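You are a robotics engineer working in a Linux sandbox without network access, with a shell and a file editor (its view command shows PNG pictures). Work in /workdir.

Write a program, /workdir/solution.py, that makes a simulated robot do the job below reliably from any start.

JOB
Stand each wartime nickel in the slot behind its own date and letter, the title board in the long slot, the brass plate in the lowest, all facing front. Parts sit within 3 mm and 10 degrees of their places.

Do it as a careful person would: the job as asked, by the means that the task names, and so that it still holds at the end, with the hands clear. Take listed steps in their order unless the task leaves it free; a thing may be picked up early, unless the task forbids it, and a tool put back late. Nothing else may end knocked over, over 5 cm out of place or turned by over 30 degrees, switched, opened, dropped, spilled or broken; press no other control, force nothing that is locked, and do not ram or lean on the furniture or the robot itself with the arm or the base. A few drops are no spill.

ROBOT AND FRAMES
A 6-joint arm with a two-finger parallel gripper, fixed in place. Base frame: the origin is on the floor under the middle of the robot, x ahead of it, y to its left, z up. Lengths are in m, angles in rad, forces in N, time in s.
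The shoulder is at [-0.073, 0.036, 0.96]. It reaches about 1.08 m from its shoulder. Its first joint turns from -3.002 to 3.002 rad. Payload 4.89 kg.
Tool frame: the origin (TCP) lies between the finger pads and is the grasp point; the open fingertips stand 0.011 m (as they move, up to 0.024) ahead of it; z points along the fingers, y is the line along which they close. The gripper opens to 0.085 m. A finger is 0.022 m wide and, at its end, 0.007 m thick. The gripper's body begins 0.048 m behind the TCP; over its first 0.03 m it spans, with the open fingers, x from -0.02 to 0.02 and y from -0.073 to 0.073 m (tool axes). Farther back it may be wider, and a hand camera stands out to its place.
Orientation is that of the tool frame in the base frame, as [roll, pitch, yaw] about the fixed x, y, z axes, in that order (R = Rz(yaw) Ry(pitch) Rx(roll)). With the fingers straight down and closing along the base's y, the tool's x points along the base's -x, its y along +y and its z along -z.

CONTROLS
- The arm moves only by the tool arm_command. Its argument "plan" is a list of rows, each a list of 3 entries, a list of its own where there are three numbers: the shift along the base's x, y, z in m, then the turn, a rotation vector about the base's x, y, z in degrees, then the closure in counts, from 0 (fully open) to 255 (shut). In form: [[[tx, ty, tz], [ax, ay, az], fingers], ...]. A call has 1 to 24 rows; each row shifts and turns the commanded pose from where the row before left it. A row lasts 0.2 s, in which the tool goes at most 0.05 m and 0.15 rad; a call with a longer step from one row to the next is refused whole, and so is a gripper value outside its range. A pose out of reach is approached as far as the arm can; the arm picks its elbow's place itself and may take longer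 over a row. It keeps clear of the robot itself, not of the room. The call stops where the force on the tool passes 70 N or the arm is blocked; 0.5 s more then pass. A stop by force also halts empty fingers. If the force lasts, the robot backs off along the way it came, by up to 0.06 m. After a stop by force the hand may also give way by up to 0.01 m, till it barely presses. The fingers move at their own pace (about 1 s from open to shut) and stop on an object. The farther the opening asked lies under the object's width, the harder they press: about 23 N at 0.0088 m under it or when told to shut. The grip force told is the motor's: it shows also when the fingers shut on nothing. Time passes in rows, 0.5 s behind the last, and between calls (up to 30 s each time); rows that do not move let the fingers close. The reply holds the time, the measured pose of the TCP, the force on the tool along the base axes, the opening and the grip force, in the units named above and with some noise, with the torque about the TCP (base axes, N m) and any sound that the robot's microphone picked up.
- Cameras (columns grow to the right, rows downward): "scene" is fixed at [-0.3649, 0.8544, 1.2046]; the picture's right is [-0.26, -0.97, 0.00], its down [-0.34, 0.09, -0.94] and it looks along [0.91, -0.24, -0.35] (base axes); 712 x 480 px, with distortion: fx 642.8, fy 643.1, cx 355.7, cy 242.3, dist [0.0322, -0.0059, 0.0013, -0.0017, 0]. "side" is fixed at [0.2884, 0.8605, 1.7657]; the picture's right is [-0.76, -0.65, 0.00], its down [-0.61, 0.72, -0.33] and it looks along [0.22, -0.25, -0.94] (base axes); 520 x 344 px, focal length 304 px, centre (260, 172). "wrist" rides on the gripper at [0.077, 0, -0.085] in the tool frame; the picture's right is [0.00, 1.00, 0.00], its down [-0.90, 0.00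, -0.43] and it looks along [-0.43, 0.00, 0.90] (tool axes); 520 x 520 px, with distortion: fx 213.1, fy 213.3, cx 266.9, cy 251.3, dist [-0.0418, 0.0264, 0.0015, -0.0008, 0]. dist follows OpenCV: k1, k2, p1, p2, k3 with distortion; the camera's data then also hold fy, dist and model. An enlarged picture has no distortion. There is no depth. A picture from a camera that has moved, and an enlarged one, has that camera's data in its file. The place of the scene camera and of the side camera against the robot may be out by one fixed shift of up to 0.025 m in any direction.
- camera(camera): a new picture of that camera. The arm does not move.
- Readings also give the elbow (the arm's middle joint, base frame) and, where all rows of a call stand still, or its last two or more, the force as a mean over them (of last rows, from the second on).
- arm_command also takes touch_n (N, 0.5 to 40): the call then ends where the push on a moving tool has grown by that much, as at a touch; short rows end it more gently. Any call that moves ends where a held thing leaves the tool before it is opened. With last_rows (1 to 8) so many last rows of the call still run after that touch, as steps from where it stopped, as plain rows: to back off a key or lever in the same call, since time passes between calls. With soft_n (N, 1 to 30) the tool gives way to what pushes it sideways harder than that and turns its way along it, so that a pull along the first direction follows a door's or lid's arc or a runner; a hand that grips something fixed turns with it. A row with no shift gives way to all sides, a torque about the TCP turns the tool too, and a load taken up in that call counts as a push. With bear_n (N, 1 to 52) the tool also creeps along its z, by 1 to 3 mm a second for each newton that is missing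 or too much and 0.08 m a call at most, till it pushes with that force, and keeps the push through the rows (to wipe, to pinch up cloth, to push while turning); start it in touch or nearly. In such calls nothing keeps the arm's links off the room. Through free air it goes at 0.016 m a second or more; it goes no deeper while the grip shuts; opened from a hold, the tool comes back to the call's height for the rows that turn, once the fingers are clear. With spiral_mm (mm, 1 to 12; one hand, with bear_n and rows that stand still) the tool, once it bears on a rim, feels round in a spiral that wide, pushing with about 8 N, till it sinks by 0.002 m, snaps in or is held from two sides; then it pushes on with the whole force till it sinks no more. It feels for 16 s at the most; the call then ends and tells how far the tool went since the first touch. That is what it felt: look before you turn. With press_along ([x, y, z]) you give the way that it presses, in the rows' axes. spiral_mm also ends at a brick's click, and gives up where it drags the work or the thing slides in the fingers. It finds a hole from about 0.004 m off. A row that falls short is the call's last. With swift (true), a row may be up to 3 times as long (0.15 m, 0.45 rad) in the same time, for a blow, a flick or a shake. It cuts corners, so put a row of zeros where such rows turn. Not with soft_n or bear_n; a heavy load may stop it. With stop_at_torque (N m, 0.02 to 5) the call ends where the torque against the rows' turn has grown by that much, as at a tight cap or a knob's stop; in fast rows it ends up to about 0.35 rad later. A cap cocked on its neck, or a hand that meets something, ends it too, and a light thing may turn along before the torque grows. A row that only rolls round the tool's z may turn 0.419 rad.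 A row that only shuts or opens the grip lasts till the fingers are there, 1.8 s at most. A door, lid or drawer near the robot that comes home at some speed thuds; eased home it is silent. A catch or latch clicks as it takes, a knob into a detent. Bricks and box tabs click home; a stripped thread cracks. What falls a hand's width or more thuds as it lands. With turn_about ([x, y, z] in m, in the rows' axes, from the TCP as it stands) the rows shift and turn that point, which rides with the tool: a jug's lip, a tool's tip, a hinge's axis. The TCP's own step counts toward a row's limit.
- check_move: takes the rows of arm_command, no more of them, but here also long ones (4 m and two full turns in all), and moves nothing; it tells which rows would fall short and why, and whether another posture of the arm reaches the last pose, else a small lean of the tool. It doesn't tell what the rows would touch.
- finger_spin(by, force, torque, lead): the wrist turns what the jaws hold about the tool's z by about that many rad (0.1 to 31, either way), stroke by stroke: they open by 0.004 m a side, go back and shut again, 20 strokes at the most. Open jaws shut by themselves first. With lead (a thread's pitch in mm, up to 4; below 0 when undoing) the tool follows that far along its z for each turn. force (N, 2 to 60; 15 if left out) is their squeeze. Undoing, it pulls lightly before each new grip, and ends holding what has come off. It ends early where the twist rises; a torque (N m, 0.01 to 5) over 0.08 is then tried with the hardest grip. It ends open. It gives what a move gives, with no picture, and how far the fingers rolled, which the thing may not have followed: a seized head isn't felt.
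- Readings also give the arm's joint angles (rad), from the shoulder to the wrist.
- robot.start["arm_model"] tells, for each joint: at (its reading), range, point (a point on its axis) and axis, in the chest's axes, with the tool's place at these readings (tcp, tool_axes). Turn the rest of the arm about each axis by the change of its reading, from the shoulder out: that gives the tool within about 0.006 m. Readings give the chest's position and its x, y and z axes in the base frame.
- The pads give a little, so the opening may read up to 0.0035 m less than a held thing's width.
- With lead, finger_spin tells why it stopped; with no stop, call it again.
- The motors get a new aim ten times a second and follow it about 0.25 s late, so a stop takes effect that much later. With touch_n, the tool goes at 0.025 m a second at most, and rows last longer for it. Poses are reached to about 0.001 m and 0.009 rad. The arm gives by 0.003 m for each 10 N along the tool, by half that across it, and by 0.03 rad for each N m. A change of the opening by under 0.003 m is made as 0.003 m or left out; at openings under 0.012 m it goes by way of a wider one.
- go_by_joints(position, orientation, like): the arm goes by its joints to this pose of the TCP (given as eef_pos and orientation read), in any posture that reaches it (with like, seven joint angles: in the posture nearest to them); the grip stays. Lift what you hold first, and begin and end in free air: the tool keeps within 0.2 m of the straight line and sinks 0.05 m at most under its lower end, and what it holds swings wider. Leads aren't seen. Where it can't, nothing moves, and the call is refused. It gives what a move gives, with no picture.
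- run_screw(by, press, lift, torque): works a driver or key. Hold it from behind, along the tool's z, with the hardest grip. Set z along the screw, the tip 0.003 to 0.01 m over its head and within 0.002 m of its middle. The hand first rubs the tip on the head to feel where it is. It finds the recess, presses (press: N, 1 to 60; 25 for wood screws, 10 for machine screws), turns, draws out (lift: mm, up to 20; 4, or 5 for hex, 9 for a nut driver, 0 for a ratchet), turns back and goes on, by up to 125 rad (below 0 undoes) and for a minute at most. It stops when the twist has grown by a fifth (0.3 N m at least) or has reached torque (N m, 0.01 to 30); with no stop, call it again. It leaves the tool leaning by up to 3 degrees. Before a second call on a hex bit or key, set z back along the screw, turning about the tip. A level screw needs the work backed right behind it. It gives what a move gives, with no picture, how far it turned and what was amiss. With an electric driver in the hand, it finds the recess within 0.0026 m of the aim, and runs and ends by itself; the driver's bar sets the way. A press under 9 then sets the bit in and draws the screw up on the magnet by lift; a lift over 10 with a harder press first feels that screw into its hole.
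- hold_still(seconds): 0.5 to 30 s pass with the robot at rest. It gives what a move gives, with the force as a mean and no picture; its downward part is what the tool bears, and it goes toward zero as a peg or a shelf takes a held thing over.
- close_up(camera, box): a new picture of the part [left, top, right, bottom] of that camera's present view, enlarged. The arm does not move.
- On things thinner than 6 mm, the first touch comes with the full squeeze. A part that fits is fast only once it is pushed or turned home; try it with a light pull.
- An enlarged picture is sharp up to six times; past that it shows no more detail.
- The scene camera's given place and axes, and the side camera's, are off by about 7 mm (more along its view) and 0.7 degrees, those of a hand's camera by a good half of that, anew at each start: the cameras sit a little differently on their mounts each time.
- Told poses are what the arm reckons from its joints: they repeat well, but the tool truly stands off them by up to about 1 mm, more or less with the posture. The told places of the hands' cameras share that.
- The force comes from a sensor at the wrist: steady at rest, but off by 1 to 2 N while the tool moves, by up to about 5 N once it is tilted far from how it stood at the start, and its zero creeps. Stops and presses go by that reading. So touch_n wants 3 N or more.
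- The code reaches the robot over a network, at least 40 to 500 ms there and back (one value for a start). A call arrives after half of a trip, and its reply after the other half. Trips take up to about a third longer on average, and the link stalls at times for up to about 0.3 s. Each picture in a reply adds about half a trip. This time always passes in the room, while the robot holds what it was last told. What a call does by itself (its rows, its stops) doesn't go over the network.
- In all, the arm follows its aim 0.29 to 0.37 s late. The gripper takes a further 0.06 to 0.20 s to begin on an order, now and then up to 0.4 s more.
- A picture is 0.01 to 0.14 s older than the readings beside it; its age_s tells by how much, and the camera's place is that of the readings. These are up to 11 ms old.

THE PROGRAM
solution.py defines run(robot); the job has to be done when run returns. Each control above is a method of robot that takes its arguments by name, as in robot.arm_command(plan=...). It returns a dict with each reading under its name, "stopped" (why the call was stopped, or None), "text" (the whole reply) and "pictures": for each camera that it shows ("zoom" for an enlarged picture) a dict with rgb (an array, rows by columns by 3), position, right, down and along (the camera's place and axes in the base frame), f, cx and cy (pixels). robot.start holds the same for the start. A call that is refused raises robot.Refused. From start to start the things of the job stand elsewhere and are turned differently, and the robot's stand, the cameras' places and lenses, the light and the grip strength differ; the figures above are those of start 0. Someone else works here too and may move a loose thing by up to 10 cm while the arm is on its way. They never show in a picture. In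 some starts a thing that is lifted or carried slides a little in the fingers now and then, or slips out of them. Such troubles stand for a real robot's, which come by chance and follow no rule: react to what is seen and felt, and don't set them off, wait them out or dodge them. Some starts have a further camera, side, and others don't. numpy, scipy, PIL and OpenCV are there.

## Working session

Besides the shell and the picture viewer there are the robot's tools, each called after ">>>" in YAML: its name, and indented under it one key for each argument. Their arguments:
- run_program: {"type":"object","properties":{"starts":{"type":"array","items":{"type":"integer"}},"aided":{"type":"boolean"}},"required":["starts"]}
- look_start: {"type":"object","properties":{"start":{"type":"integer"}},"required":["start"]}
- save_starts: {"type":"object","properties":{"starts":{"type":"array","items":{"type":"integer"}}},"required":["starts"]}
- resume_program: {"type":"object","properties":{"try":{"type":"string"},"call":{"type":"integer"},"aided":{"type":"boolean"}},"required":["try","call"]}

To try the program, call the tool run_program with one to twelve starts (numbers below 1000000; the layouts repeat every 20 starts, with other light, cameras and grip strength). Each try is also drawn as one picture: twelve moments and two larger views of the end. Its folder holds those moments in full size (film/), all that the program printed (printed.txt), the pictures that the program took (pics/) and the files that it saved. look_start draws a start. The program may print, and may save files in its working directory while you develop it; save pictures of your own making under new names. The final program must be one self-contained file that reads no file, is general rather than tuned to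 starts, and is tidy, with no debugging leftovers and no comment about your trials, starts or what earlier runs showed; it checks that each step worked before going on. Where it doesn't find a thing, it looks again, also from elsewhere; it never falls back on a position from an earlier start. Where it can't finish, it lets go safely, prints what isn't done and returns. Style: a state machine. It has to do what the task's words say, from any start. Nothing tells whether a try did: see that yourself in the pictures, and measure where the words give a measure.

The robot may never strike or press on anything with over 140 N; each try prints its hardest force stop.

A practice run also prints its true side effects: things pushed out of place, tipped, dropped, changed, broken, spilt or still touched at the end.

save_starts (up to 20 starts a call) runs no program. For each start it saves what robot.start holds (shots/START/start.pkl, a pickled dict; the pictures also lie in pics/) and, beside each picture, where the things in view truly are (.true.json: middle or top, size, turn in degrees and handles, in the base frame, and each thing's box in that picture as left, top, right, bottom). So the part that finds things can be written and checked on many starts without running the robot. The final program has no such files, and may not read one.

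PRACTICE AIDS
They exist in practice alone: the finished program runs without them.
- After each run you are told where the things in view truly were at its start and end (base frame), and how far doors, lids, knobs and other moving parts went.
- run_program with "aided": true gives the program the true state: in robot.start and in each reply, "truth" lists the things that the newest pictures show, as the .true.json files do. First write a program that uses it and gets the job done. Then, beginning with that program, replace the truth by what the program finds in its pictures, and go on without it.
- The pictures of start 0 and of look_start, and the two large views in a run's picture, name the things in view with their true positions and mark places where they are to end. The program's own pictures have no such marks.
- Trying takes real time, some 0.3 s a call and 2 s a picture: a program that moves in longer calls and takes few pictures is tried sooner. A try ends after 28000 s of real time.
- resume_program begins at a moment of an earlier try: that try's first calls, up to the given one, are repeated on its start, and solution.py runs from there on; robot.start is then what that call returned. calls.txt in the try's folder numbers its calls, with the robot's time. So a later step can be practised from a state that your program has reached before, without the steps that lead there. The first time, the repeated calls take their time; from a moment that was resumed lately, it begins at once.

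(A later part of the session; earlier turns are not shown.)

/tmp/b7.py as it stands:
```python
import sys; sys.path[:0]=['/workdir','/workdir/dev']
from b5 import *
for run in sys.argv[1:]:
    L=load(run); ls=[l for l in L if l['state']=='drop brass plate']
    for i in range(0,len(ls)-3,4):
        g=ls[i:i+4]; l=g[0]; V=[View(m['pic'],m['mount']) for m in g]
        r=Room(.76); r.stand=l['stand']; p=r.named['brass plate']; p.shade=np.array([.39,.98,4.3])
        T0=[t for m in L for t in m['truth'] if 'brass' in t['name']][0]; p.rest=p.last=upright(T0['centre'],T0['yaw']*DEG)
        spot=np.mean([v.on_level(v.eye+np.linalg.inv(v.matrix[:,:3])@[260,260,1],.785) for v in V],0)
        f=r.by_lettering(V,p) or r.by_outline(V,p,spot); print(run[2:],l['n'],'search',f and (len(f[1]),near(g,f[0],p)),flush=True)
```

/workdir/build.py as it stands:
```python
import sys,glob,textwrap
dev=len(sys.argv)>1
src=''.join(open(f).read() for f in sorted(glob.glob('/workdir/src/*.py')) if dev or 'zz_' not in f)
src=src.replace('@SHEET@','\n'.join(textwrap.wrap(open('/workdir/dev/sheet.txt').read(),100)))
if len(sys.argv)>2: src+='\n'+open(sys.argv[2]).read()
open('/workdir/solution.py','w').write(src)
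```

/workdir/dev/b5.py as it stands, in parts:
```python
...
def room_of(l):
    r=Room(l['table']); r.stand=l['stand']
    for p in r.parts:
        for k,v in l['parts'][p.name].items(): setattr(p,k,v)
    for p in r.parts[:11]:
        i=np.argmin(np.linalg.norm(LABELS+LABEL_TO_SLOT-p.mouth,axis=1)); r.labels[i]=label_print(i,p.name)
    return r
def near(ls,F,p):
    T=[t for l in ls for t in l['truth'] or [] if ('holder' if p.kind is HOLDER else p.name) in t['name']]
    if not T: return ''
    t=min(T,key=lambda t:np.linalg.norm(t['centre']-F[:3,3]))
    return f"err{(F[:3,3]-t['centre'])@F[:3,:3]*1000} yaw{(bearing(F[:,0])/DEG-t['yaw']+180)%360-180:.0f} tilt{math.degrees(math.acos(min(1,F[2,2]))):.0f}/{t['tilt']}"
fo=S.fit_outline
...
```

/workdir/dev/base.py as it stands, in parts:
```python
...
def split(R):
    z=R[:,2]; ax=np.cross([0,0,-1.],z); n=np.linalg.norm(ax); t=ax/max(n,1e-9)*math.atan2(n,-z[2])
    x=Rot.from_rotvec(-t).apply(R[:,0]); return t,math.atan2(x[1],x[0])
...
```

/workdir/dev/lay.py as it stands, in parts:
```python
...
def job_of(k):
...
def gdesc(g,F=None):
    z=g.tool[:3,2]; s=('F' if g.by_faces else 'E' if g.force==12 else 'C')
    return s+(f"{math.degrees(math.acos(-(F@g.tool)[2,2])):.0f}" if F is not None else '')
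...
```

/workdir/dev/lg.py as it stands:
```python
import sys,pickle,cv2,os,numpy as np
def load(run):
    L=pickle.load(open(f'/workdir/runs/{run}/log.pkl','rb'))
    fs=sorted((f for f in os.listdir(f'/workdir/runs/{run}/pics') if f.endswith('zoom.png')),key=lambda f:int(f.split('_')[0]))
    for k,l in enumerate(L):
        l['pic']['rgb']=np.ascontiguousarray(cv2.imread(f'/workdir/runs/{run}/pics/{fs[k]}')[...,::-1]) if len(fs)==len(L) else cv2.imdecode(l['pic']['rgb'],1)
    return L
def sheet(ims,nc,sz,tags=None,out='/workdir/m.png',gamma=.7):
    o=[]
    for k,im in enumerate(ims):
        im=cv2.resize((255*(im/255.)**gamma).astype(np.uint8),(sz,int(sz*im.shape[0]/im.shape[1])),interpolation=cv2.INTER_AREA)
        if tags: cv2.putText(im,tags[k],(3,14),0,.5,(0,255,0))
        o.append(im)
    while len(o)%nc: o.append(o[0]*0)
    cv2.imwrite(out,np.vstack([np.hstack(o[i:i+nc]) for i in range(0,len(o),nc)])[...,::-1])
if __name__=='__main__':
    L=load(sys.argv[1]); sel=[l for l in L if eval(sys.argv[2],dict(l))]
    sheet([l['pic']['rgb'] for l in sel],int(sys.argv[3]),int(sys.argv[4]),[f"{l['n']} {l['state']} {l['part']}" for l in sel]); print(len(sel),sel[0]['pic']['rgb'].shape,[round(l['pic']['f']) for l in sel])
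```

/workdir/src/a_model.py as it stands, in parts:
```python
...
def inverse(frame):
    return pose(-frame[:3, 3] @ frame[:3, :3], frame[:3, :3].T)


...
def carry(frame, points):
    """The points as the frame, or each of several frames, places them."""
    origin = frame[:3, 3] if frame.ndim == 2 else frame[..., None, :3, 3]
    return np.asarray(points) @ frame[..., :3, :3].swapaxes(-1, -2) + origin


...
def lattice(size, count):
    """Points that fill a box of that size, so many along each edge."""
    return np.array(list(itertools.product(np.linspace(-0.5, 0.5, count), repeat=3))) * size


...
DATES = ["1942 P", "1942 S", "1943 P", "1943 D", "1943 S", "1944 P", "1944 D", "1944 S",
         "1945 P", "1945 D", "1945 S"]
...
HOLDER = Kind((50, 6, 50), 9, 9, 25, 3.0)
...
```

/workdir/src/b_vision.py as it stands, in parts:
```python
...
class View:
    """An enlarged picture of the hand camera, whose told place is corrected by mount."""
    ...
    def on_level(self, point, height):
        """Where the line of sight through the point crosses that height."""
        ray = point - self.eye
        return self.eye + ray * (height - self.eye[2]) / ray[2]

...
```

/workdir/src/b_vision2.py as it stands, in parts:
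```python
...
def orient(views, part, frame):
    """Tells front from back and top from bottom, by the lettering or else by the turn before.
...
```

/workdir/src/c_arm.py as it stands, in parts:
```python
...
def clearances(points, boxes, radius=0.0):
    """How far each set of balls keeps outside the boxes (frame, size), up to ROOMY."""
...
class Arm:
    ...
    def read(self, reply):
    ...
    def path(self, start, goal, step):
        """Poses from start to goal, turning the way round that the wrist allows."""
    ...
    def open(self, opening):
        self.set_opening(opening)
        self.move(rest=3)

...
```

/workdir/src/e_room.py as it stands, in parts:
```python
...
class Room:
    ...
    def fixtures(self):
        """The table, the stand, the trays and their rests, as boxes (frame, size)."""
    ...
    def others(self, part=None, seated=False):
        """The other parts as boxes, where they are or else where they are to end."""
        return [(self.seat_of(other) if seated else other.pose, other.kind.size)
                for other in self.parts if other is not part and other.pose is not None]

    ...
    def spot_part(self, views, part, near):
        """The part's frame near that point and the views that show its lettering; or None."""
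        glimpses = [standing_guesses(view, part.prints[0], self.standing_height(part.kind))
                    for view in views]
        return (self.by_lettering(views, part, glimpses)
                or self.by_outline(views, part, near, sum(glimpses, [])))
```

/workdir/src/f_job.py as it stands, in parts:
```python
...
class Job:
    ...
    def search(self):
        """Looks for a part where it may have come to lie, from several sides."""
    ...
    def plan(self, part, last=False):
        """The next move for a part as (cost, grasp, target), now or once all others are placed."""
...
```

```bash
cd /workdir && sed -n '/INJECT drop 1944 S/,$p' runs/033_start443/dev.txt | cut -c1-170 | grep -v "^    outline" | head -130; python3 dev/lg.py 033_start443 "(n>420 and n<436) or (n>1135 and n<1152) or (n>1172 and n<1210)" 5 320
```

```text
    INJECT drop 1944 S sight_slot [  9.3  38.9 190.2]
[423-425 t999 c0.0] sight_slot 1944 S  err[-0.8 -2.   1.2] yaw0.3 tilt1/1 [678.9 641.3 762.2] -146.69
[425-425 t999 c0.0] lose 1944 S 
[425-425 t999 c0.0] choose 1944 S 1944 S
[425-618 t1412 c48.9] search 1944 S 
[618-618 t1412 c0.0] choose 1944 S 1944 S
[618-795 t1798 c40.1] search 1944 S 
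[795-795 t1798 c0.0] choose 1944 S 1944 S
[795-991 t2227 c40.8] search 1944 S 
[991-991 t2227 c0.0] sight_part 1943 P err[-1.1 -0.9 -1.1] yaw0.1 tilt88/90
    noted 1943 P placed=False seen4 at[705.6 501.5 764. ] up1.00 err[-1.2 -1.1 -1.1] yaw0.2 tilt88/90
[991-999 t2239 c1.9] search 1943 P 
[999-999 t2239 c0.0] sight_part 1943 P err[-1.2 -1.1 -1.1] yaw0.2 tilt88/90
[999-1011 t2266 c1.0] take 1943 P C cost=8.8 z=[ 0.   0.7 -0.7] tilt=43 spare=124 w=0.0502
[1012-1012 t2267 c0.9] sight_slot 1943 P  err[-0.8 -2.   1.2] yaw0.3 tilt1/1 [678.9 641.3 762.2] -146.69
[1012-1019 t2289 c0.0] lay_down 1943 P 
    noted 1943 P placed=False seen2 at[733.6 429.  794. ] up0.04 err[-1.6 -0.4  1. ] yaw0.2 tilt2/0
[1019-1027 t2302 c1.2] search 1943 P 
[1027-1027 t2302 c0.0] sight_part 1943 P err[-1.6 -0.4  1. ] yaw0.2 tilt2/0
[1027-1039 t2324 c0.1] take 1943 P F cost=0.0 z=[ 0.  0. -1.] tilt=3 spare=110 w=0.0063
[1040-1043 t2333 c0.2] sight_slot 1943 P  err[-0.4 -1.7  0.7] yaw0.3 tilt1/1 [678.7 640.9 761.7] -146.72
    push 12N gap -0.1 at[-0.5  1.1 -0.1] rot[-0.1 -0.6 -0.2] [-0.9, 0.6, 12.3] [0.03, 0.02, 0.02]
[1043-1048 t2347 c0.0] insert 1943 P 
    noted 1943 P placed=True seen1 [ 0.4 -0.  -0.6] [-1.1  0.1 -0. ] err[-0.8 -1.3 -0.3] yaw0.2 tilt1/1
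[1051-1054 t2359 c0.2] verify 1943 P 
[1054-1056 t2363 c0.1] sight_part title board err[-1.8 -0.2  0.9] yaw-0.0 tilt0/0
[1056-1067 t2386 c0.1] take title board F cost=0.0 z=[ 0.  0. -1.] tilt=2 spare=12 w=0.0059
[1068-1071 t2396 c0.3] sight_slot title board  err[-0.7 -1.8  0.8] yaw0.3 tilt1/1 [678.8 641.2 761.8] -146.72
    push 12N gap 0.8 at[-0.2  1.1  0.8] rot[-0.7  0.3  0.2] [2.5, 1.8, 11.4] [-0.03, 0.1, -0.02]
[1071-1076 t2410 c0.1] insert title board 
    noted title board placed=True seen3 [ 0.3 -0.6 -0.2] [0.1 0.1 0. ] err[-1.  -1.5 -1.5] yaw0.3 tilt1/1
[1079-1082 t2422 c0.2] verify title board 
[1082-1084 t2426 c0.1] sight_part brass plate err[-1.6  0.4  1.7] yaw0.0 tilt9/9
[1084-1097 t2453 c1.2] take brass plate E cost=0.0 z=[ 0.   0.4 -0.9] tilt=13 spare=30 w=0.07
[1098-1098 t2454 c1.3] sight_slot brass plate  err[-1.  -1.7  0.4] yaw0.3 tilt1/1 [679.2 641.3 761.5] -146.71
[1098-1104 t2474 c0.0] lay_down brass plate 
    noted brass plate placed=False seen2 at[732.6 430.8 782.4] up-0.03 err[-0.9  1.7  0.4] yaw-0.1 tilt2/0
[1104-1112 t2486 c2.8] search brass plate 
[1112-1112 t2486 c0.0] sight_part brass plate err[-0.9  1.7  0.4] yaw-0.1 tilt2/0
[1112-1123 t2508 c0.1] take brass plate E cost=0.0 z=[ 0.  -0.1 -1. ] tilt=6 spare=98 w=0.07
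[1124-1126 t2515 c0.2] sight_slot brass plate  err[-0.7 -1.8  0.9] yaw0.3 tilt1/1 [678.8 641.2 761.9] -146.74
    push 12N gap -1.0 at[ 1.3  2.6 -1. ] rot[0.1 0.1 0.3] [1.2, -0.2, 10.9] [-0.16, 0.08, 0.02]
[1126-1131 t2529 c0.0] insert brass plate 
    noted brass plate placed=True seen2 [ 0.5 -0.7  0.6] [1.  0.9 0.7] err[-0.9 -1.4  1.4] yaw0.0 tilt2/1
[1134-1136 t2538 c0.2] verify brass plate 
[1136-1136 t2538 c0.0] choose brass plate brass plate
    noted 1942 P placed=True seen1 [-1.8 -0.1 -3.3] [-0.6  1.2  0.2] err[-3.3 -1.3 -2.4] yaw0.5 tilt2/1
    noted 1942 S placed=True seen1 [-0.4 -0.2 -2.2] [-0.3  0.4  0.2] err[-1.  -1.3 -0.8] yaw0.5 tilt1/1
    noted 1943 P placed=True seen1 [ 0.6 -0.1 -0.7] [-0.1 -0.4 -0.1] err[-0.5 -1.4  0. ] yaw0.1 tilt0/1
    noted 1943 D placed=True seen1 [ 1.4 -0.  -2.3] [-0.1 -1.2 -0. ] err[ 0.3 -0.7 -1.2] yaw-0.7 tilt1/1
    noted 1943 S placed=True seen1 [-0.6 -0.1 -1.4] [-0.3  0.3  0.3] err[-2.1 -1.  -0.5] yaw-0.4 tilt1/1
    noted 1944 P placed=False seen1 at[707.8 657.6 820.2] up-0.05 err[-3.2  1.2 -8.1] yaw0.9 tilt4/8
    noted 1944 P placed=True seen1 at[704.7 657.9 825.3] up-0.11 err[-1.  -0.7 -2.7] yaw0.5 tilt6/8
    noted 1944 D placed=False seen1 [ 1.2 -0.4 -6.8] [ 3.  -0.7 -0.3] err[ 0.2  0.4 -6.6] yaw-0.0 tilt3/7
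    noted 1944 D placed=True seen1 at[651.7 623.  825.3] up-0.11 err[-0.3 -1.2 -1.6] yaw0.2 tilt6/7
    noted 1945 P placed=True seen1 at[758.3 632.2 848.7] up0.06 err[-0.7 -2.3  0.5] yaw0.3 tilt3/3
    noted 1945 D placed=False seen1 [0.4 0.2 3.9] [-2.4 -0.2 -0.1] err[-0.3 -3.3  4.2] yaw0.2 tilt3/7
    noted 1945 D placed=False seen1 at[705.9 597.2 849.3] up0.13 err[-0.3 -2.7  1.9] yaw0.3 tilt8/7
    noted 1945 D placed=False seen2 at[706.2 596.9 848.3] up0.15 err[-0.4 -2.2  0.9] yaw0.3 tilt8/7
    noted 1945 S placed=True seen1 [ 0.5 -0.  -0.9] [-0.7  0.1  0.1] err[-0.9 -0.4 -0.7] yaw0.4 tilt1/1
    noted title board placed=True seen3 [ 0.1 -0.2 -0.6] [ 0.1 -0.1  0. ] err[-0.9 -1.5 -1.3] yaw0.3 tilt1/1
    noted brass plate placed=True seen2 [ 0.5 -0.7  0.7] [1.  0.8 0.7] err[-0.7 -1.3  1.5] yaw-0.0 tilt2/1
[1136-1150 t2557 c2.5] inspect brass plate leads [0.2 0.9]
[1150-1150 t2557 c0.0] choose 1945 D 1945 D
[1150-1159 t2574 c0.1] straighten 1945 D 
    noted 1945 D placed=True seen1 [ 0.2  0.  -0.2] [-0.7 -0.   0. ] err[-0.9 -2.   0.5] yaw0.3 tilt1/1
[1162-1164 t2581 c0.3] verify 1945 D 
[1164-1164 t2581 c0.0] choose 1945 D 1945 D
    noted 1942 P placed=True seen1 [-1.8 -0.1 -3.2] [-0.6  1.3  0.2] err[-3.3 -1.3 -2.4] yaw0.5 tilt2/1
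    noted 1942 S placed=True seen1 [-0.4 -0.2 -2.4] [-0.4  0.4  0.2] err[-1.1 -1.3 -1.1] yaw0.5 tilt1/1
    noted 1943 P placed=True seen1 [ 0.6 -0.1 -0.6] [-0.1 -0.3 -0.1] err[-0.6 -1.5  0. ] yaw0.1 tilt0/1
    noted 1943 D placed=True seen1 [ 1.4 -0.  -2.3] [ 0.  -1.4 -0. ] err[ 0.2 -0.8 -1.3] yaw-0.7 tilt1/1
    noted 1943 S placed=True seen1 [-0.6 -0.1 -1.3] [-0.4  0.4  0.3] err[-2.1 -1.  -0.6] yaw-0.4 tilt1/1
    noted 1944 P placed=False seen1 at[704.7 658.6 826.8] up-0.13 err[-1.5 -1.1 -1.1] yaw0.5 tilt8/8
    noted 1944 P placed=False seen1 at[703.8 658.4 827. ] up-0.13 err[-0.6 -1.4 -0.9] yaw0.3 tilt7/8
    noted 1944 P placed=False seen1 at[703.7 658.7 827.2] up-0.12 err[-0.6 -1.7 -0.6] yaw0.3 tilt7/8
    noted 1944 D placed=False seen1 [ 0.9 -0.4 -7. ] [ 2.9 -0.8 -0.3] err[ 0.2  0.3 -6.7] yaw0.0 tilt3/7
    noted 1944 D placed=True seen1 at[651.9 623.2 825.5] up-0.11 err[-0.6 -1.2 -1.4] yaw0.2 tilt6/7
    noted 1945 P placed=True seen1 [ 0.1  0.  -0. ] [-0.7 -0.2 -0. ] err[-1.3 -1.5  0.5] yaw0.3 tilt1/1
    noted 1945 D placed=True seen1 [ 0.4  0.1 -0.2] [-0.8  0.1  0.1] err[-0.4 -2.2  0.3] yaw0.4 tilt1/1
    noted 1945 S placed=True seen1 [ 0.4 -0.  -0.9] [-1.   0.3  0.1] err[-0.7 -0.2 -1. ] yaw0.3 tilt1/1
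    noted title board placed=True seen3 [ 0.3 -0.6 -0.3] [-0.   0.1  0. ] err[-1.  -1.4 -1.6] yaw0.3 tilt1/1
    noted brass plate placed=True seen2 [ 0.5 -0.8  0.7] [1.  0.7 0.6] err[-0.7 -1.3  1.6] yaw-0.1 tilt2/1
[1164-1180 t2618 c2.5] inspect brass plate leads [0.2 0.9]
[1180-1180 t2618 c0.0] choose 1944 P 1944 P
[1180-1189 t2637 c0.1] straighten 1944 P 
[1192-1205 t2672 c0.9] verify 1944 P 
[1205-1205 t2672 c0.0] choose 1944 P 1944 P
    noted 1944 P placed=False seen4 at[691.2 674.3 817.1] up0.94 err[-0.9 -1.4 -0.6] yaw0.3 tilt70/70
[1205-1213 t2687 c2.5] search 1944 P 
[1213-1213 t2687 c0.9] choose 1944 P 1944 P
    noted 1944 P placed=False seen4 at[691.1 674.2 816.8] up0.94 err[-0.8 -1.1 -0.6] yaw0.3 tilt70/70
[1213-1221 t2702 c2.6] search 1944 P 
[1221-1221 t2702 c1.0] choose 1944 P 1944 P
    noted 1944 P placed=False seen4 at[691.1 674.1 817.1] up0.94 err[-0.7 -1.3 -0.4] yaw0.3 tilt70/70
[1221-1230 t2723 c2.5] search 1944 P 
[1230-1230 t2723 c0.9] choose 1944 P 1944 P
    noted 1944 P placed=False seen4 at[691.  674.3 817.3] up0.94 err[-0.7 -1.5 -0.6] yaw0.4 tilt70/70
[1230-1239 t2744 c2.9] search 1944 P 
[1239-1239 t2744 c0.0] choose 1944 P 1944 P
    noted 1942 P placed=True seen1 [-2.1 -0.  -3.4] [-0.7  1.7  0.3] err[-3.4 -1.1 -2.9] yaw0.5 tilt2/1
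    noted 1942 S placed=False seen1 at[678.2 698.5 807. ] up-0.12 err[-0.9 -1.3 -0.8] yaw0.3 tilt7/8
    noted 1942 S placed=False seen1 at[678.  698.7 807.1] up-0.11 err[-0.9 -1.5 -0.7] yaw0.3 tilt6/8
    noted 1943 P placed=True seen1 [ 0.6  0.  -0.5] [-0.4 -0.2 -0.2] err[-0.5 -1.4  0.1] yaw0.1 tilt1/1
    noted 1943 D placed=True seen1 [ 1.3  0.  -1.9] [-0.2 -1.  -0. ] err[ 0.1 -0.7 -1.1] yaw-0.7 tilt1/1
    noted 1943 S placed=True seen1 [-0.2 -0.1 -1.1] [-0.4  0.   0.3] err[-1.7 -1.1 -0.3] yaw-0.5 tilt1/1
    noted 1944 D placed=False seen1 at[652.2 621.3 820.3] up-0.05 err[ 0.2  0.3 -6.8] yaw0.0 tilt3/7
    noted 1944 D placed=True seen1 at[651.9 623.2 825.4] up-0.11 err[-0.5 -1.3 -1.5] yaw0.2 tilt6/7
    noted 1945 P placed=False seen1 [2.  0.1 3.9] [-2.7 -0.8 -0.4] err[ 1.2 -4.3  4.1] yaw-0.2 tilt3/7
    noted 1945 P placed=False seen1 at[758.5 631.6 849.8] up0.14 err[-0.1 -3.2  1.4] yaw-0.2 tilt8/7
    noted 1945 P placed=False seen2 at[758.9 631.4 849.1] up0.16 err[-0.4 -2.8  0.7] yaw-0.0 tilt9/7
    noted 1945 D placed=False seen1 at[705.9 597.  849.4] up0.13 err[-0.2 -2.6  2.1] yaw0.3 tilt8/7
    noted 1945 D placed=False seen2 at[706.2 596.7 848.4] up0.15 err[-0.2 -2.   1.2] yaw0.3 tilt8/7
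    noted 1945 S placed=True seen1 [ 0.5  0.  -1.5] [-1.   0.3  0.1] err[-0.7 -0.2 -1.2] yaw0.5 tilt2/1
    noted title board placed=True seen3 [ 0.3 -0.6 -0.3] [-0.   0.1  0. ] err[-0.9 -1.4 -1.5] yaw0.3 tilt1/1
    noted brass plate placed=True seen2 [ 0.5 -0.7  0.6] [1.  0.9 0.7] err[-0.9 -1.2  1.4] yaw1.0 tilt2/1
[1239-1261 t2790 c2.6] inspect brass plate leads [0.2 0.9]
[1261-1261 t2790 c0.0] choose 1942 S 1942 S
[1261-1273 t2812 c0.1] straighten 1942 S 
    noted 1942 S placed=True seen1 [ 0.3 -0.8 -2.8] [ 2.   0.1 -0. ] err[-0.6 -0.7 -2.6] yaw0.3 tilt2/3
[1276-1279 t2823 c0.2] verify 1942 S 
[1279-1279 t2823 c0.0] choose 1945 P 1945 P
[1279-1288 t2840 c0.1] straighten 1945 P 
    noted 1945 P placed=True seen1 [ 0.1 -0.2 -1.2] [-0.6  0.   0. ] err[-0.8 -0.6 -0.9] yaw0.3 tilt1/1
[1291-1294 t2851 c0.3] verify 1945 P 
[1294-1294 t2851 c0.0] choose 1945 D 1945 D
[1294-1302 t2867 c0.1] straighten 1945 D 
    noted 1945 D placed=True seen1 [ 0.1 -0.2 -1.2] [-0.2  0.2  0.2] err[-1.2 -0.8 -0.1] yaw0.4 tilt1/1
[1305-1307 t2874 c0.3] verify 1945 D 
[1307-1307 t2874 c0.0] choose 1945 D 1945 D
23 (520, 520, 3) [380, 324, 319, 404, 493, 611, 333, 497, 552, 491, 504, 475, 611, 496, 382, 614, 502, 590, 277, 509, 277, 339, 354]
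```

View /workdir/m.png

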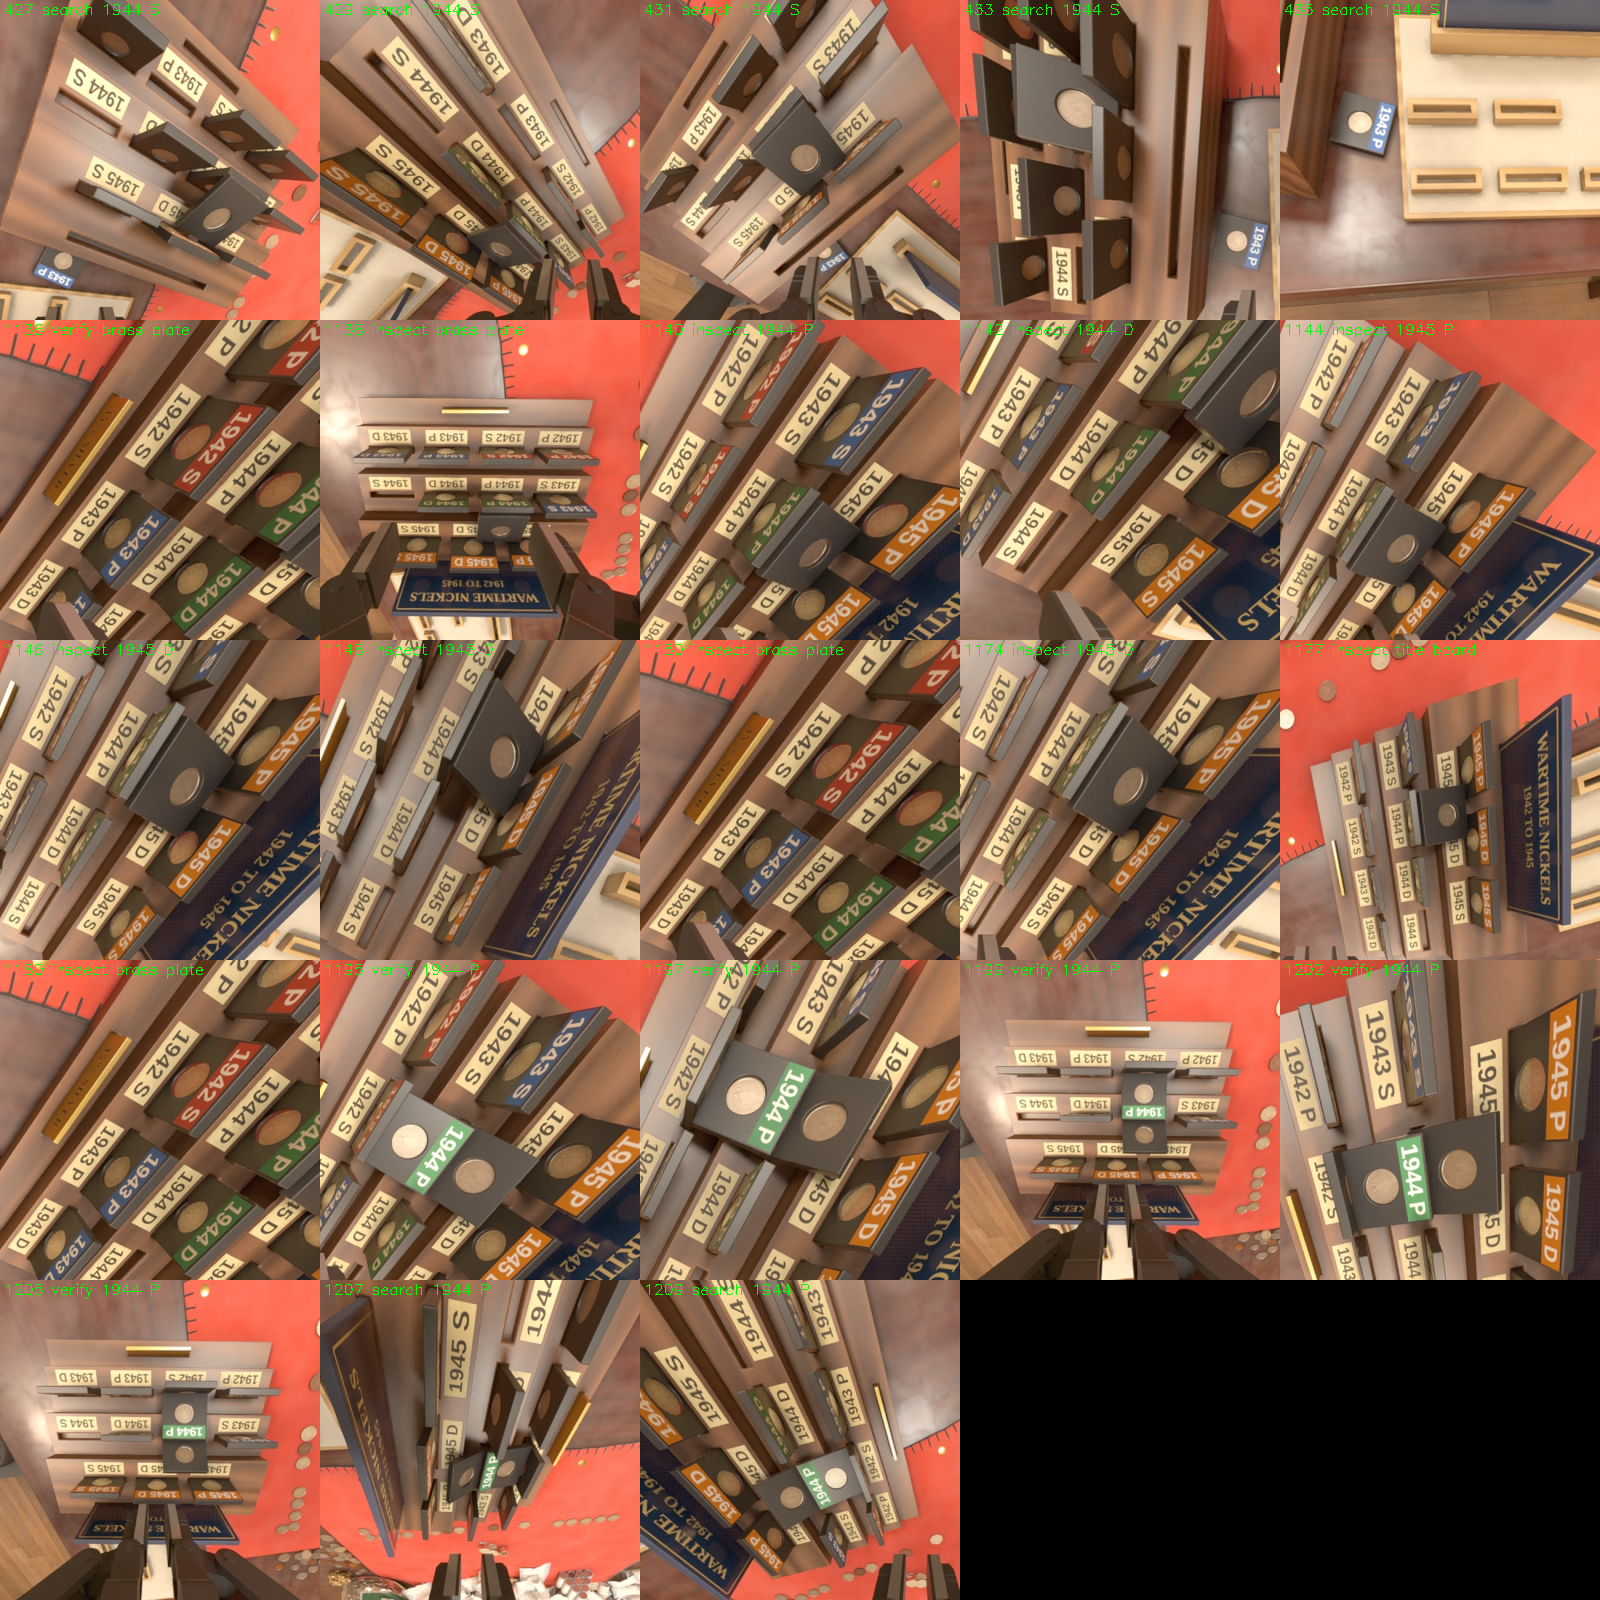

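```bash
cd /workdir && python3 build.py && OMP_NUM_THREADS=1 python3 dev/b5.py "420<n<434 or 618<n<627 or 795<n<804" 033_start443; grep "outline" runs/033_start443/dev.txt | awk '{print $2,$3,$4,$5,$6}' | sort -r | head -20; cat dev/r7.sh; cat dev/cmp7.py; cat dev/b7.py 2>/dev/null | head -50
```

```text
   [outline 0.47 tint [1 1 1 1]] 3_start443 427 search 1944 S None
   [outline 0.46 tint [1 1 1 1]] 3_start443 620 search 1944 S None
   [outline 0.46 tint [1 1 1 1]] 3_start443 798 search 1944 S None
0.80 [732.3 430.7 782.8] 
0.76 [763.1 351. 780. ]
0.74 [841.7 313.2 793.4] 
0.72 [632.6 460.2 763.2] 
0.71 [377.7 864.3 775. ]
0.70 [705.1 502.5 763.5] 
0.70 [705. 502.5 763.9] 
0.65 [690.7 675.2 815. ]
0.64 [632.5 460. 763.1] 
0.62 [705. 502.9 763. ]
0.62 [690.8 675.2 815.2] 
0.62 [690.8 675. 815.3] 
0.60 [691. 675.1 815.4] 
0.55 [1072.7 381.8 764.6] 
0.54 [1072.9 382.1 764.5] 
0.53 [1072.8 381.8 764.8] 
0.51 [714.8 636.6 844.5] 
0.51 [714.7 637. 845. ]
0.47 [714.5 636.9 845.3] 
0.47 [711.6 397.9 786.8] 
# usage: dev/r7.sh kind out [expr]
cd /workdir; export OMP_NUM_THREADS=1
timeout 560 python3 dev/b7.py $1 0 2 "${3:-True}" > /tmp/h0.txt 2>&1 &
timeout 560 python3 dev/b7.py $1 1 2 "${3:-True}" > /tmp/h1.txt 2>&1; wait
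cat /tmp/h0.txt /tmp/h1.txt | sort > $2; cut -c1-2 $2 | uniq -c | xargs
import sys,re
def rd(f): return {tuple(l.split()[1:3]):l.strip() for l in open(f)}
a,b=rd(sys.argv[1]),rd(sys.argv[2])
for k in b:
    if k in a and (a[k][:2]!=b[k][:2] or b[k][:2]=='FN'): print(re.sub(r'\[.*','',a[k]),'->',re.sub(r'\[.*','',b[k]))
sc=lambda l:float(re.search(r'sc(-?[.0-9]+)',l)[1]) if 'sc' in l else None
print('TP unread',sorted(sc(l) for l in b.values() if l[:2]=='TP' and 'seen0' in l))
print('wrong',sorted(sc(l) for l in b.values() if l[:2] in('FP','tn','FN') and sc(l))[-30:])
# replay logged searches: python3 dev/b7.py h|t|b part nparts [expr]
import sys,time,glob; sys.path[:0]=['/workdir','/workdir/dev']
from b5 import *
last={}
def fo3(ev,kind,g):
    F,sc=fo(ev,kind,g); last.update(F=F,sc=sc,ev=ev); return F,sc
S.fit_outline=fo3
def dark(ev,F):
    pts=np.array([[x,0,z] for x in(-18,18) for z in(-18,-8,2)]+[[0,0,-19]])*MM; out=[]
    for e in ev:
        eye=carry(inverse(F),e.view.eye); P=pts+[0,np.sign(eye[1])*3*MM,0]
        if abs(eye[1])/np.linalg.norm(eye)<.3: continue
        s=sample(e.shades,e.pixels(F[None],P.astype(np.float32)))[0]; out.append(np.r_[np.median(s,axis=0),np.median(e.shades[...,2])])
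    return np.median(out,axis=0) if out else np.zeros(4)
D=pickle.load(open(f'/workdir/dev/search_{sys.argv[1]}.pkl','rb'))
for run,ls in D[int(sys.argv[2])::int(sys.argv[3])]:
    l=ls[0]; n=l['n']
    if len(sys.argv)>4 and not eval(sys.argv[4]): continue
    for m in ls: m['pic']['rgb']=cv2.imdecode(m['pic']['rgb'],1)
    r=room_of(l); p=r.named[l['part']]; V=[View(m['pic'],m['mount']) for m in ls]; p.pose=None
    spot=np.mean([v.on_level(v.eye+np.linalg.inv(v.matrix[:,:3])@[260,260,1],.785) for v in V],0)
    key='holder' if p.kind is HOLDER else p.name
    T=[np.array(t['centre']) for m in ls for t in m['truth'] or [] if key in t['name'] and all(np.linalg.norm(t['centre']-o[:3,3])>.007 for o,_ in r.others(p))]
    off=min([np.linalg.norm((t-spot)[:2]) for t in T],default=9)
    last.clear(); f=r.spot_part(V,p,spot) if hasattr(r,"spot_part") else r.by_lettering(V,p) or r.by_outline(V,p,spot)
    F=f[0] if f else last['F']; err=min([np.linalg.norm(t-F[:3,3]) for t in T],default=9)
    kind=('TP' if err<.005 else 'FP') if f else ('FN' if off<.09 else 'tn')
    np.set_printoptions(precision=2)
    print(kind,run[1:3]+'_'+run[9:],n,f"off{off*1000:.0f} err{err*1000:.0f} seen{len(f[1]) if f else 0}",f"sc{last['sc']:.2f} {dark(last['ev'],F) if p.kind is HOLDER else ''} {p.shade[2]:.1f}" if last else 'lettering',flush=True)
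```

```bash
cd /workdir && cat > dev/instand.py <<'EOF'
import glob,re,numpy as np,math
rows=[]
for f in sorted(glob.glob('runs/02[0-9]_start*/dev.txt')+glob.glob('runs/03[13-9]_start*/dev.txt')):
    L=open(f).read().split('\n'); S=None
    for i,l in enumerate(L):
        m=re.search(r'(sight_slot|calibrate).*\[ *([-\d.]+) +([-\d.]+) +([-\d.]+) *\] (-?[\d.]+)$',l)
        if m: S=[float(m[k]) for k in (2,3,4,5)]
        m=re.match(r' +outline ([-\d.]+) \[ *([-\d.]+) +([-\d.]+) +([-\d.]+)',l)
        if m and S:
            nxt=next((x for x in L[i:] if x.startswith('[')),'')
            if not re.search(r'search 19',nxt): continue
            d=np.array([float(m[k]) for k in (2,3,4)])-S[:3]; a=math.radians(S[3]); x,y=d[0]*math.cos(a)+d[1]*math.sin(a),-d[0]*math.sin(a)+d[1]*math.cos(a)
            rows.append((float(m[1]),abs(x)<135 and abs(y)<105 and d[2]>20,f[5:17],int(x),int(y),int(d[2]),'noted' in L[i+1]))
R=sorted(r for r in rows if r[1] and .33<r[0]<.6)
import collections; seen=collections.OrderedDict()
for r in R[::-1]:
    seen.setdefault((r[2],r[3]//8,r[4]//8),r)
for r in seen.values(): print(r)
print(sum(r[1] for r in rows),len(rows))
EOF
python3 dev/instand.py | head -70
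```

```text
(0.58, np.True_, '031_start430', -112, 47, 94, True)
(0.57, np.True_, '033_start448', 21, -5, 74, False)
(0.56, np.True_, '033_start451', 6, 22, 71, True)
(0.56, np.True_, '031_start441', 80, -62, 32, False)
(0.56, np.True_, '031_start438', -27, -46, 50, True)
(0.55, np.True_, '033_start448', -29, 11, 75, True)
(0.55, np.True_, '031_start439', 69, 20, 70, True)
(0.54, np.True_, '033_start449', -34, 53, 94, True)
(0.52, np.True_, '031_start436', -87, -39, 33, False)
(0.51, np.True_, '033_start443', -27, 23, 82, False)
(0.5, np.True_, '031_start439', -1, 13, 74, True)
(0.5, np.True_, '020_start135', -31, -26, 52, False)
(0.49, np.True_, '033_start444', 41, -36, 29, False)
(0.48, np.True_, '033_start449', 30, -43, 50, False)
(0.48, np.True_, '031_start437', 41, -36, 32, False)
(0.47, np.True_, '033_start449', -30, -44, 51, False)
(0.47, np.True_, '033_start447', -85, -30, 32, False)
(0.47, np.True_, '033_start447', -90, -29, 44, False)
(0.47, np.True_, '033_start445', -29, 3, 72, False)
(0.47, np.True_, '033_start444', 38, -40, 40, False)
(0.45, np.True_, '033_start451', -31, -38, 49, False)
(0.45, np.True_, '033_start448', -45, -24, 84, True)
(0.45, np.True_, '033_start447', -80, -35, 26, False)
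(0.44, np.True_, '033_start449', -33, -32, 37, False)
(0.44, np.True_, '033_start449', -35, -46, 44, False)
(0.44, np.True_, '033_start445', 93, -27, 24, False)
(0.44, np.True_, '033_start445', 79, -27, 32, False)
(0.44, np.True_, '033_start444', 34, -43, 49, False)
(0.44, np.True_, '033_start444', 24, -28, 43, False)
(0.44, np.True_, '031_start437', 42, -29, 39, False)
(0.44, np.True_, '031_start437', 23, -41, 49, False)
(0.44, np.True_, '031_start436', -90, -40, 33, False)
(0.44, np.True_, '031_start430', 35, -40, 52, False)
(0.44, np.True_, '027_start318', -93, -34, 27, False)
(0.43, np.True_, '033_start449', 92, 0, 70, False)
(0.43, np.True_, '033_start449', 10, -44, 90, False)
(0.43, np.True_, '033_start445', -26, -8, 70, False)
(0.43, np.True_, '033_start445', -44, -25, 36, False)
(0.43, np.True_, '033_start443', 90, 0, 69, False)
(0.43, np.True_, '031_start437', 34, -30, 34, False)
(0.43, np.True_, '031_start437', 34, -39, 37, False)
(0.43, np.True_, '031_start437', 25, -32, 47, False)
(0.43, np.True_, '031_start437', -12, -24, 37, False)
(0.43, np.True_, '031_start432', 90, -27, 33, False)
(0.43, np.True_, '027_start318', -80, -28, 28, False)
(0.43, np.True_, '027_start318', -84, -37, 33, False)
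(0.42, np.True_, '033_start449', 18, -44, 41, False)
(0.42, np.True_, '033_start449', -85, -21, 37, False)
(0.42, np.True_, '033_start447', -89, -42, 49, False)
(0.42, np.True_, '031_start437', 29, -34, 38, False)
(0.42, np.True_, '031_start437', 21, -36, 39, False)
(0.42, np.True_, '027_start334', 31, 0, 60, False)
(0.42, np.True_, '027_start334', 30, -1, 72, False)
(0.42, np.True_, '027_start318', -96, -41, 51, False)
(0.41, np.True_, '033_start450', -25, -43, 51, False)
(0.41, np.True_, '033_start448', -36, -23, 31, False)
(0.41, np.True_, '033_start448', -92, 0, 73, False)
(0.41, np.True_, '033_start447', -90, -40, 41, False)
(0.41, np.True_, '033_start446', 87, -39, 48, False)
(0.41, np.True_, '033_start445', -37, -20, 30, False)
(0.41, np.True_, '033_start444', -32, -23, 26, False)
(0.4, np.True_, '033_start449', 89, -1, 59, False)
(0.4, np.True_, '033_start449', -6, -27, 45, False)
(0.4, np.True_, '033_start449', -6, -35, 80, False)
(0.4, np.True_, '033_start449', -63, -20, 33, False)
(0.4, np.True_, '033_start447', -78, -45, 38, False)
(0.4, np.True_, '033_start445', -38, -26, 25, False)
(0.4, np.True_, '033_start444', 24, -46, 54, False)
(0.4, np.True_, '031_start436', -95, -46, 43, False)
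(0.4, np.True_, '031_start432', -26, 0, 71, False)
```

```bash
cd /workdir && cat dev/cover.py; cat > /tmp/p.py <<'EOF'
import sys; sys.path[:0]=['/workdir','/workdir/dev']
from b5 import *
import lay
for run,k,lo in (('033_start443',3,427),('020_start135',15,None)):
    L=load(run)
    idx=[i for i,l in enumerate(L) if l['state']=='search']
    got={}
    def fo3(ev,kind,g):
        F,sc=fo(ev,kind,g); got.update(F=F,sc=sc); return F,sc
    S.fit_outline=fo3
    j=lay.job_of(k)
    starts=[i for i in idx if (L[i]['n']==lo if lo else L[i-1]['state']!='search')]
    for i in starts:
        ls=L[i:i+4]; l=ls[0]; r=room_of(l); p=r.named[l['part']]; V=[View(m['pic'],m['mount']) for m in ls]; got.clear()
        spot=np.mean([v.on_level(v.eye+np.linalg.inv(v.matrix[:,:3])@[260,260,1],.785) for v in V],0)
        f=r.spot_part(V,p,spot)
        if not got: continue
        F,rd=orient(V,p,got['F']); p.pose=F; j.room=r
        c,g,t=j.plan(p); print(run,l['n'],p.name,got['sc'],near(ls,F,p),carry(inverse(r.stand),F[:3,3])*1000,c,lay.gdesc(g,F))
        pts=carry(F,lattice(HOLDER.size,5)); print('   clear fixtures',clearances(pts,r.fixtures())*1000,'others',clearances(pts,r.others(p))*1000)
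EOF
OMP_NUM_THREADS=1 python3 /tmp/p.py
```

```text
import sys,pickle,time; sys.path[:0]=['/workdir','/workdir/dev']
from lay import *
from b5 import room_of
sel=sys.argv[1]; ok=tot=0
for run,n,name,F,l in pickle.load(open('/workdir/dev/fallen.pkl','rb')):
    if not eval(sel): continue
    j=job_of(int(run.split('start')[1])%20); j.room=r=room_of(l); p=r.named[name]; p.pose=F; t=time.time()
    pl=j.planners[p.kind]; obs=r.fixtures()+r.others(p); take=pl.stance(F,obs,True); free=pl.stance(F,obs[:1],True)
    cost,g,b=j.plan(p); tot+=1; ok+=cost<np.inf; d=F[:3,3]-j.arm.base
    if len(sys.argv)>2 or cost==np.inf: print(run,n,name[:6],f"r{math.hypot(*d[:2]):.2f} z{F[2,3]:.3f} slope{math.degrees(math.acos(abs(F[2,1]))):.0f} x{math.degrees(math.asin(abs(F[2,0]))):.0f} inS{(inverse(r.stand)@F)[:2,3].round(2)} free{np.isfinite(free).sum()} take{np.isfinite(take).sum()} cost{cost:.0f}",gdesc(g,F) if cost<np.inf else '',f"{time.time()-t:.1f}s",flush=True)
print(ok,'of',tot)
033_start443 427 1944 S 0.46526625687049467 err[-0.02 -0.23  1.04] yaw2 tilt62/64 [-28.12  23.2   82.77] 37.66142824812488 C13
   clear fixtures -2.0223 others 0.20724395
020_start135 219 1943 D 0.7005866265673589 err[-0.32  0.47 -1.19] yaw0 tilt102/106 [-350.88   45.28   16.85] 33.83557802193828 C12
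   clear fixtures -0.020233914 others 5.0
020_start135 318 1944 P 0.5004288143656046 err[-1.24  0.49 -0.09] yaw0 tilt144/144 [-32.05 -26.51  51.69] 36.71379273831796 C17
   clear fixtures -0.45026746 others -0.8212118
020_start135 797 title board 0.3307534053914087 err[-38.68  -2.2   -1.29] yaw2 tilt12/12 [-50.26  84.19 107.93] 0.3935353390230697 F12
   clear fixtures 5.0 others 5.0
```

```bash
cd /workdir && cat > dev/b8.py <<'EOF'
# candidates within the stand for logged holder searches: python3 dev/b8.py part nparts
import sys,glob; sys.path[:0]=['/workdir','/workdir/dev']
from b5 import *
got={}
def fo3(ev,kind,g):
    F,sc=fo(ev,kind,g); got.update(F=F,sc=sc); return F,sc
S.fit_outline=fo3
runs=[d.split('/')[-1] for d in sorted(glob.glob('/workdir/runs/03[13]_start*')+glob.glob('/workdir/runs/027_start3[136][834]')+glob.glob('/workdir/runs/020_start135'))]
for run in runs[int(sys.argv[1])::int(sys.argv[2])]:
    L=pickle.load(open(f'/workdir/runs/{run}/log.pkl','rb')); i=0; cnt=0
    while i<len(L)-3:
        l=L[i]
        if l['state']!='search' or l['part'] not in DATES or any(m['state']!='search' for m in L[i:i+4]): i+=1; continue
        ls=L[i:i+4]
        V=[View(dict(m['pic'],rgb=np.zeros((520,520,3))),m['mount']) for m in ls]
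        P=np.array([v.on_level(v.eye+np.linalg.inv(v.matrix[:,:3])@[260,260,1],.785) for v in V]); spot=P.mean(0)
        if np.linalg.norm(P-spot,axis=1).max()>.07: i+=1; continue
        i+=4; s=carry(inverse(l['stand']),spot)
        if abs(s[0])>.15 or abs(s[1])>.12 or cnt>=14: continue
        cnt+=1
        V=[View(dict(m['pic'],rgb=cv2.imdecode(m['pic']['rgb'],1)),m['mount']) for m in ls]
        r=room_of(l); p=r.named[l['part']]; p.pose=None; got.clear(); f=r.spot_part(V,p,spot)
        if not got: continue
        F=got['F']; T=[np.array(t['centre']) for m in ls for t in m['truth'] or [] if 'holder' in t['name'] and all(np.linalg.norm(t['centre']-o[:3,3])>.007 for o,_ in r.others(p))]
        err=min([np.linalg.norm(t-F[:3,3]) for t in T],default=9); off=min([np.linalg.norm((t-spot)[:2]) for t in T],default=9); pts=carry(F,lattice(HOLDER.size,5))
        print('TRUE ' if err<.005 else 'miss ' if off<.09 else 'false',f"{got['sc']:.2f}",'found' if f else '-',run,l['n'],(carry(inverse(r.stand),F[:3,3])*1000).round(),f"fix {clearances(pts,r.fixtures())*1000:.1f} oth {clearances(pts,r.others(p))*1000:.1f}",flush=True)
EOF
export OMP_NUM_THREADS=1; timeout 560 python3 dev/b8.py 0 2 > /tmp/s0.txt 2>&1 & timeout 560 python3 dev/b8.py 1 2 > /tmp/s1.txt 2>&1; wait; cat /tmp/s0.txt /tmp/s1.txt > /tmp/s_1.txt; cut -c1-5 /tmp/s_1.txt | sort | uniq -c; grep -E "^(TRUE|miss)" /tmp/s_1.txt | awk '$2<0.6' | sort -k2,2r; grep ^false /tmp/s_1.txt | awk '$2>=0.36 && $(NF-2)>-6 && $NF>-2.5' | sort -k2,2r
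```

```text
     73 TRUE 
    162 false
     10 miss 
TRUE  0.59 found 031_start431 241 [-29.  35.  95.] fix -0.5 oth 2.3
TRUE  0.59 found 033_start452 543 [-335.   -3.   17.] fix -1.6 oth 5.0
TRUE  0.58 found 027_start363 261 [-102.  118.   21.] fix -0.8 oth 5.0
TRUE  0.58 found 027_start363 480 [-101.  118.   20.] fix -1.1 oth 5.0
TRUE  0.58 found 031_start434 242 [-49. -25.  64.] fix -4.4 oth 0.8
TRUE  0.58 found 031_start438 181 [-27. -46.  51.] fix -8.5 oth 5.0
TRUE  0.58 found 031_start438 435 [148. -73.  18.] fix -0.6 oth 5.0
TRUE  0.57 found 027_start363 488 [-102.  118.   21.] fix -2.9 oth 5.0
TRUE  0.57 found 027_start363 530 [-101.  119.   20.] fix -0.9 oth 5.0
TRUE  0.57 found 031_start431 357 [236. 169.  27.] fix -0.9 oth 5.0
TRUE  0.56 found 031_start441 63 [ 81. -63.  33.] fix -2.2 oth 5.0
TRUE  0.56 found 033_start448 673 [21. -5. 75.] fix -0.7 oth 5.0
TRUE  0.55 - 027_start363 496 [-101.  119.   21.] fix -1.0 oth 5.0
TRUE  0.55 found 027_start318 160 [163.  14.  33.] fix -0.6 oth 5.0
TRUE  0.55 found 027_start363 522 [-102.  118.   21.] fix -1.2 oth 5.0
TRUE  0.55 found 031_start439 581 [69. 20. 70.] fix -4.7 oth -0.6
TRUE  0.55 found 033_start448 860 [-30.  11.  75.] fix -0.4 oth 5.0
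TRUE  0.54 found 033_start449 72 [-34.  53.  94.] fix -1.1 oth 4.6
TRUE  0.53 - 031_start437 36 [-158.  -36.    2.] fix -4.0 oth 5.0
TRUE  0.53 found 031_start439 444 [67. 21. 71.] fix -3.8 oth 0.7
TRUE  0.52 found 027_start318 107 [164.  14.  33.] fix -0.4 oth 5.0
TRUE  0.50 - 020_start135 318 [-32. -27.  52.] fix -0.3 oth -1.1
TRUE  0.50 - 020_start135 342 [-32. -26.  53.] fix 1.1 oth -0.2
TRUE  0.50 - 020_start135 403 [-32. -26.  52.] fix -0.0 oth -1.9
TRUE  0.50 found 031_start439 395 [-1. 13. 75.] fix -0.4 oth 5.0
TRUE  0.49 - 020_start135 537 [-32. -27.  51.] fix -1.0 oth -1.3
TRUE  0.49 - 020_start135 564 [-32. -26.  51.] fix -1.9 oth 1.0
TRUE  0.49 - 033_start443 657 [-28.  23.  83.] fix -1.6 oth -0.7
TRUE  0.45 - 033_start443 427 [-28.  23.  83.] fix -2.1 oth 0.3
TRUE  0.45 - 033_start443 798 [-28.  23.  83.] fix -1.4 oth 0.1
TRUE  0.45 found 033_start448 36 [-158.  -18.    7.] fix -2.9 oth 5.0
TRUE  0.45 found 033_start448 786 [-45. -24.  85.] fix 0.1 oth -0.9
TRUE  0.44 - 033_start443 620 [-28.  23.  83.] fix -1.0 oth -0.2
TRUE  0.44 - 033_start443 674 [-28.  23.  82.] fix -3.2 oth -1.4
miss  0.44 found 033_start448 647 [22. -3. 68.] fix -6.9 oth 5.0
TRUE  0.43 found 033_start450 573 [-159.   67.    1.] fix -5.5 oth 5.0
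miss  0.43 - 033_start448 682 [ 22. -44.  50.] fix -5.5 oth 3.2
TRUE  0.42 found 027_start318 289 [163.  15.  33.] fix -0.9 oth 5.0
TRUE  0.40 found 031_start441 174 [165.  -0.   4.] fix -2.3 oth 5.0
miss  0.40 - 027_start318 422 [210.  14.  13.] fix -12.0 oth 5.0
TRUE  0.38 - 033_start443 55 [138. 125.   2.] fix -3.1 oth 5.0
miss  0.38 - 027_start318 254 [227.   7.  23.] fix -6.7 oth 5.0
miss  0.35 - 033_start448 759 [-96.   3.  75.] fix -5.9 oth 5.0
miss  0.32 - 033_start451 1010 [88.  7. 68.] fix -7.4 oth 5.0
miss  0.32 - 033_start451 800 [89.  3. 60.] fix -15.5 oth 5.0
miss  0.31 - 031_start435 640 [62. 38. 73.] fix -20.2 oth 5.0
TRUE  0.28 found 033_start452 187 [-228.   47.   16.] fix 0.9 oth 2.9
miss  0.18 - 031_start435 184 [52. 40. 80.] fix -10.7 oth 2.6
miss  0.15 - 031_start435 443 [61. 47. 81.] fix -2.8 oth 5.0
false 0.47 - 033_start449 661 [-30. -44.  51.] fix -4.9 oth 5.0
false 0.45 - 033_start449 418 [-29. -44.  53.] fix -2.9 oth 5.0
false 0.45 - 033_start451 816 [-136. -171.   25.] fix -4.8 oth 5.0
false 0.43 - 033_start445 280 [-32.   2.  70.] fix -5.3 oth 5.0
false 0.43 - 033_start445 352 [-26.  -9.  73.] fix -5.5 oth 5.0
false 0.42 - 027_start318 552 [-95. -42.  53.] fix -3.1 oth 5.0
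false 0.42 - 027_start334 327 [31. -1. 73.] fix -3.3 oth 5.0
false 0.42 - 033_start444 436 [ 29. -45.  53.] fix -3.1 oth 5.0
false 0.41 - 033_start443 453 [-252.  126.   -1.] fix -3.1 oth 5.0
false 0.41 - 033_start443 693 [93.  1. 73.] fix -3.8 oth 5.0
false 0.40 - 031_start432 365 [-63.  44.  91.] fix -4.4 oth 5.0
false 0.40 - 031_start436 429 [-91. -45.  56.] fix -0.0 oth 5.0
false 0.40 - 033_start445 592 [-24. -11.  73.] fix -3.9 oth 5.0
false 0.40 - 033_start451 861 [ 241. -152.   -3.] fix -5.5 oth 5.0
false 0.39 - 031_start436 176 [225.   7.  23.] fix -4.3 oth 5.0
false 0.36 - 033_start451 1065 [95.  4. 70.] fix -5.0 oth 5.0
```

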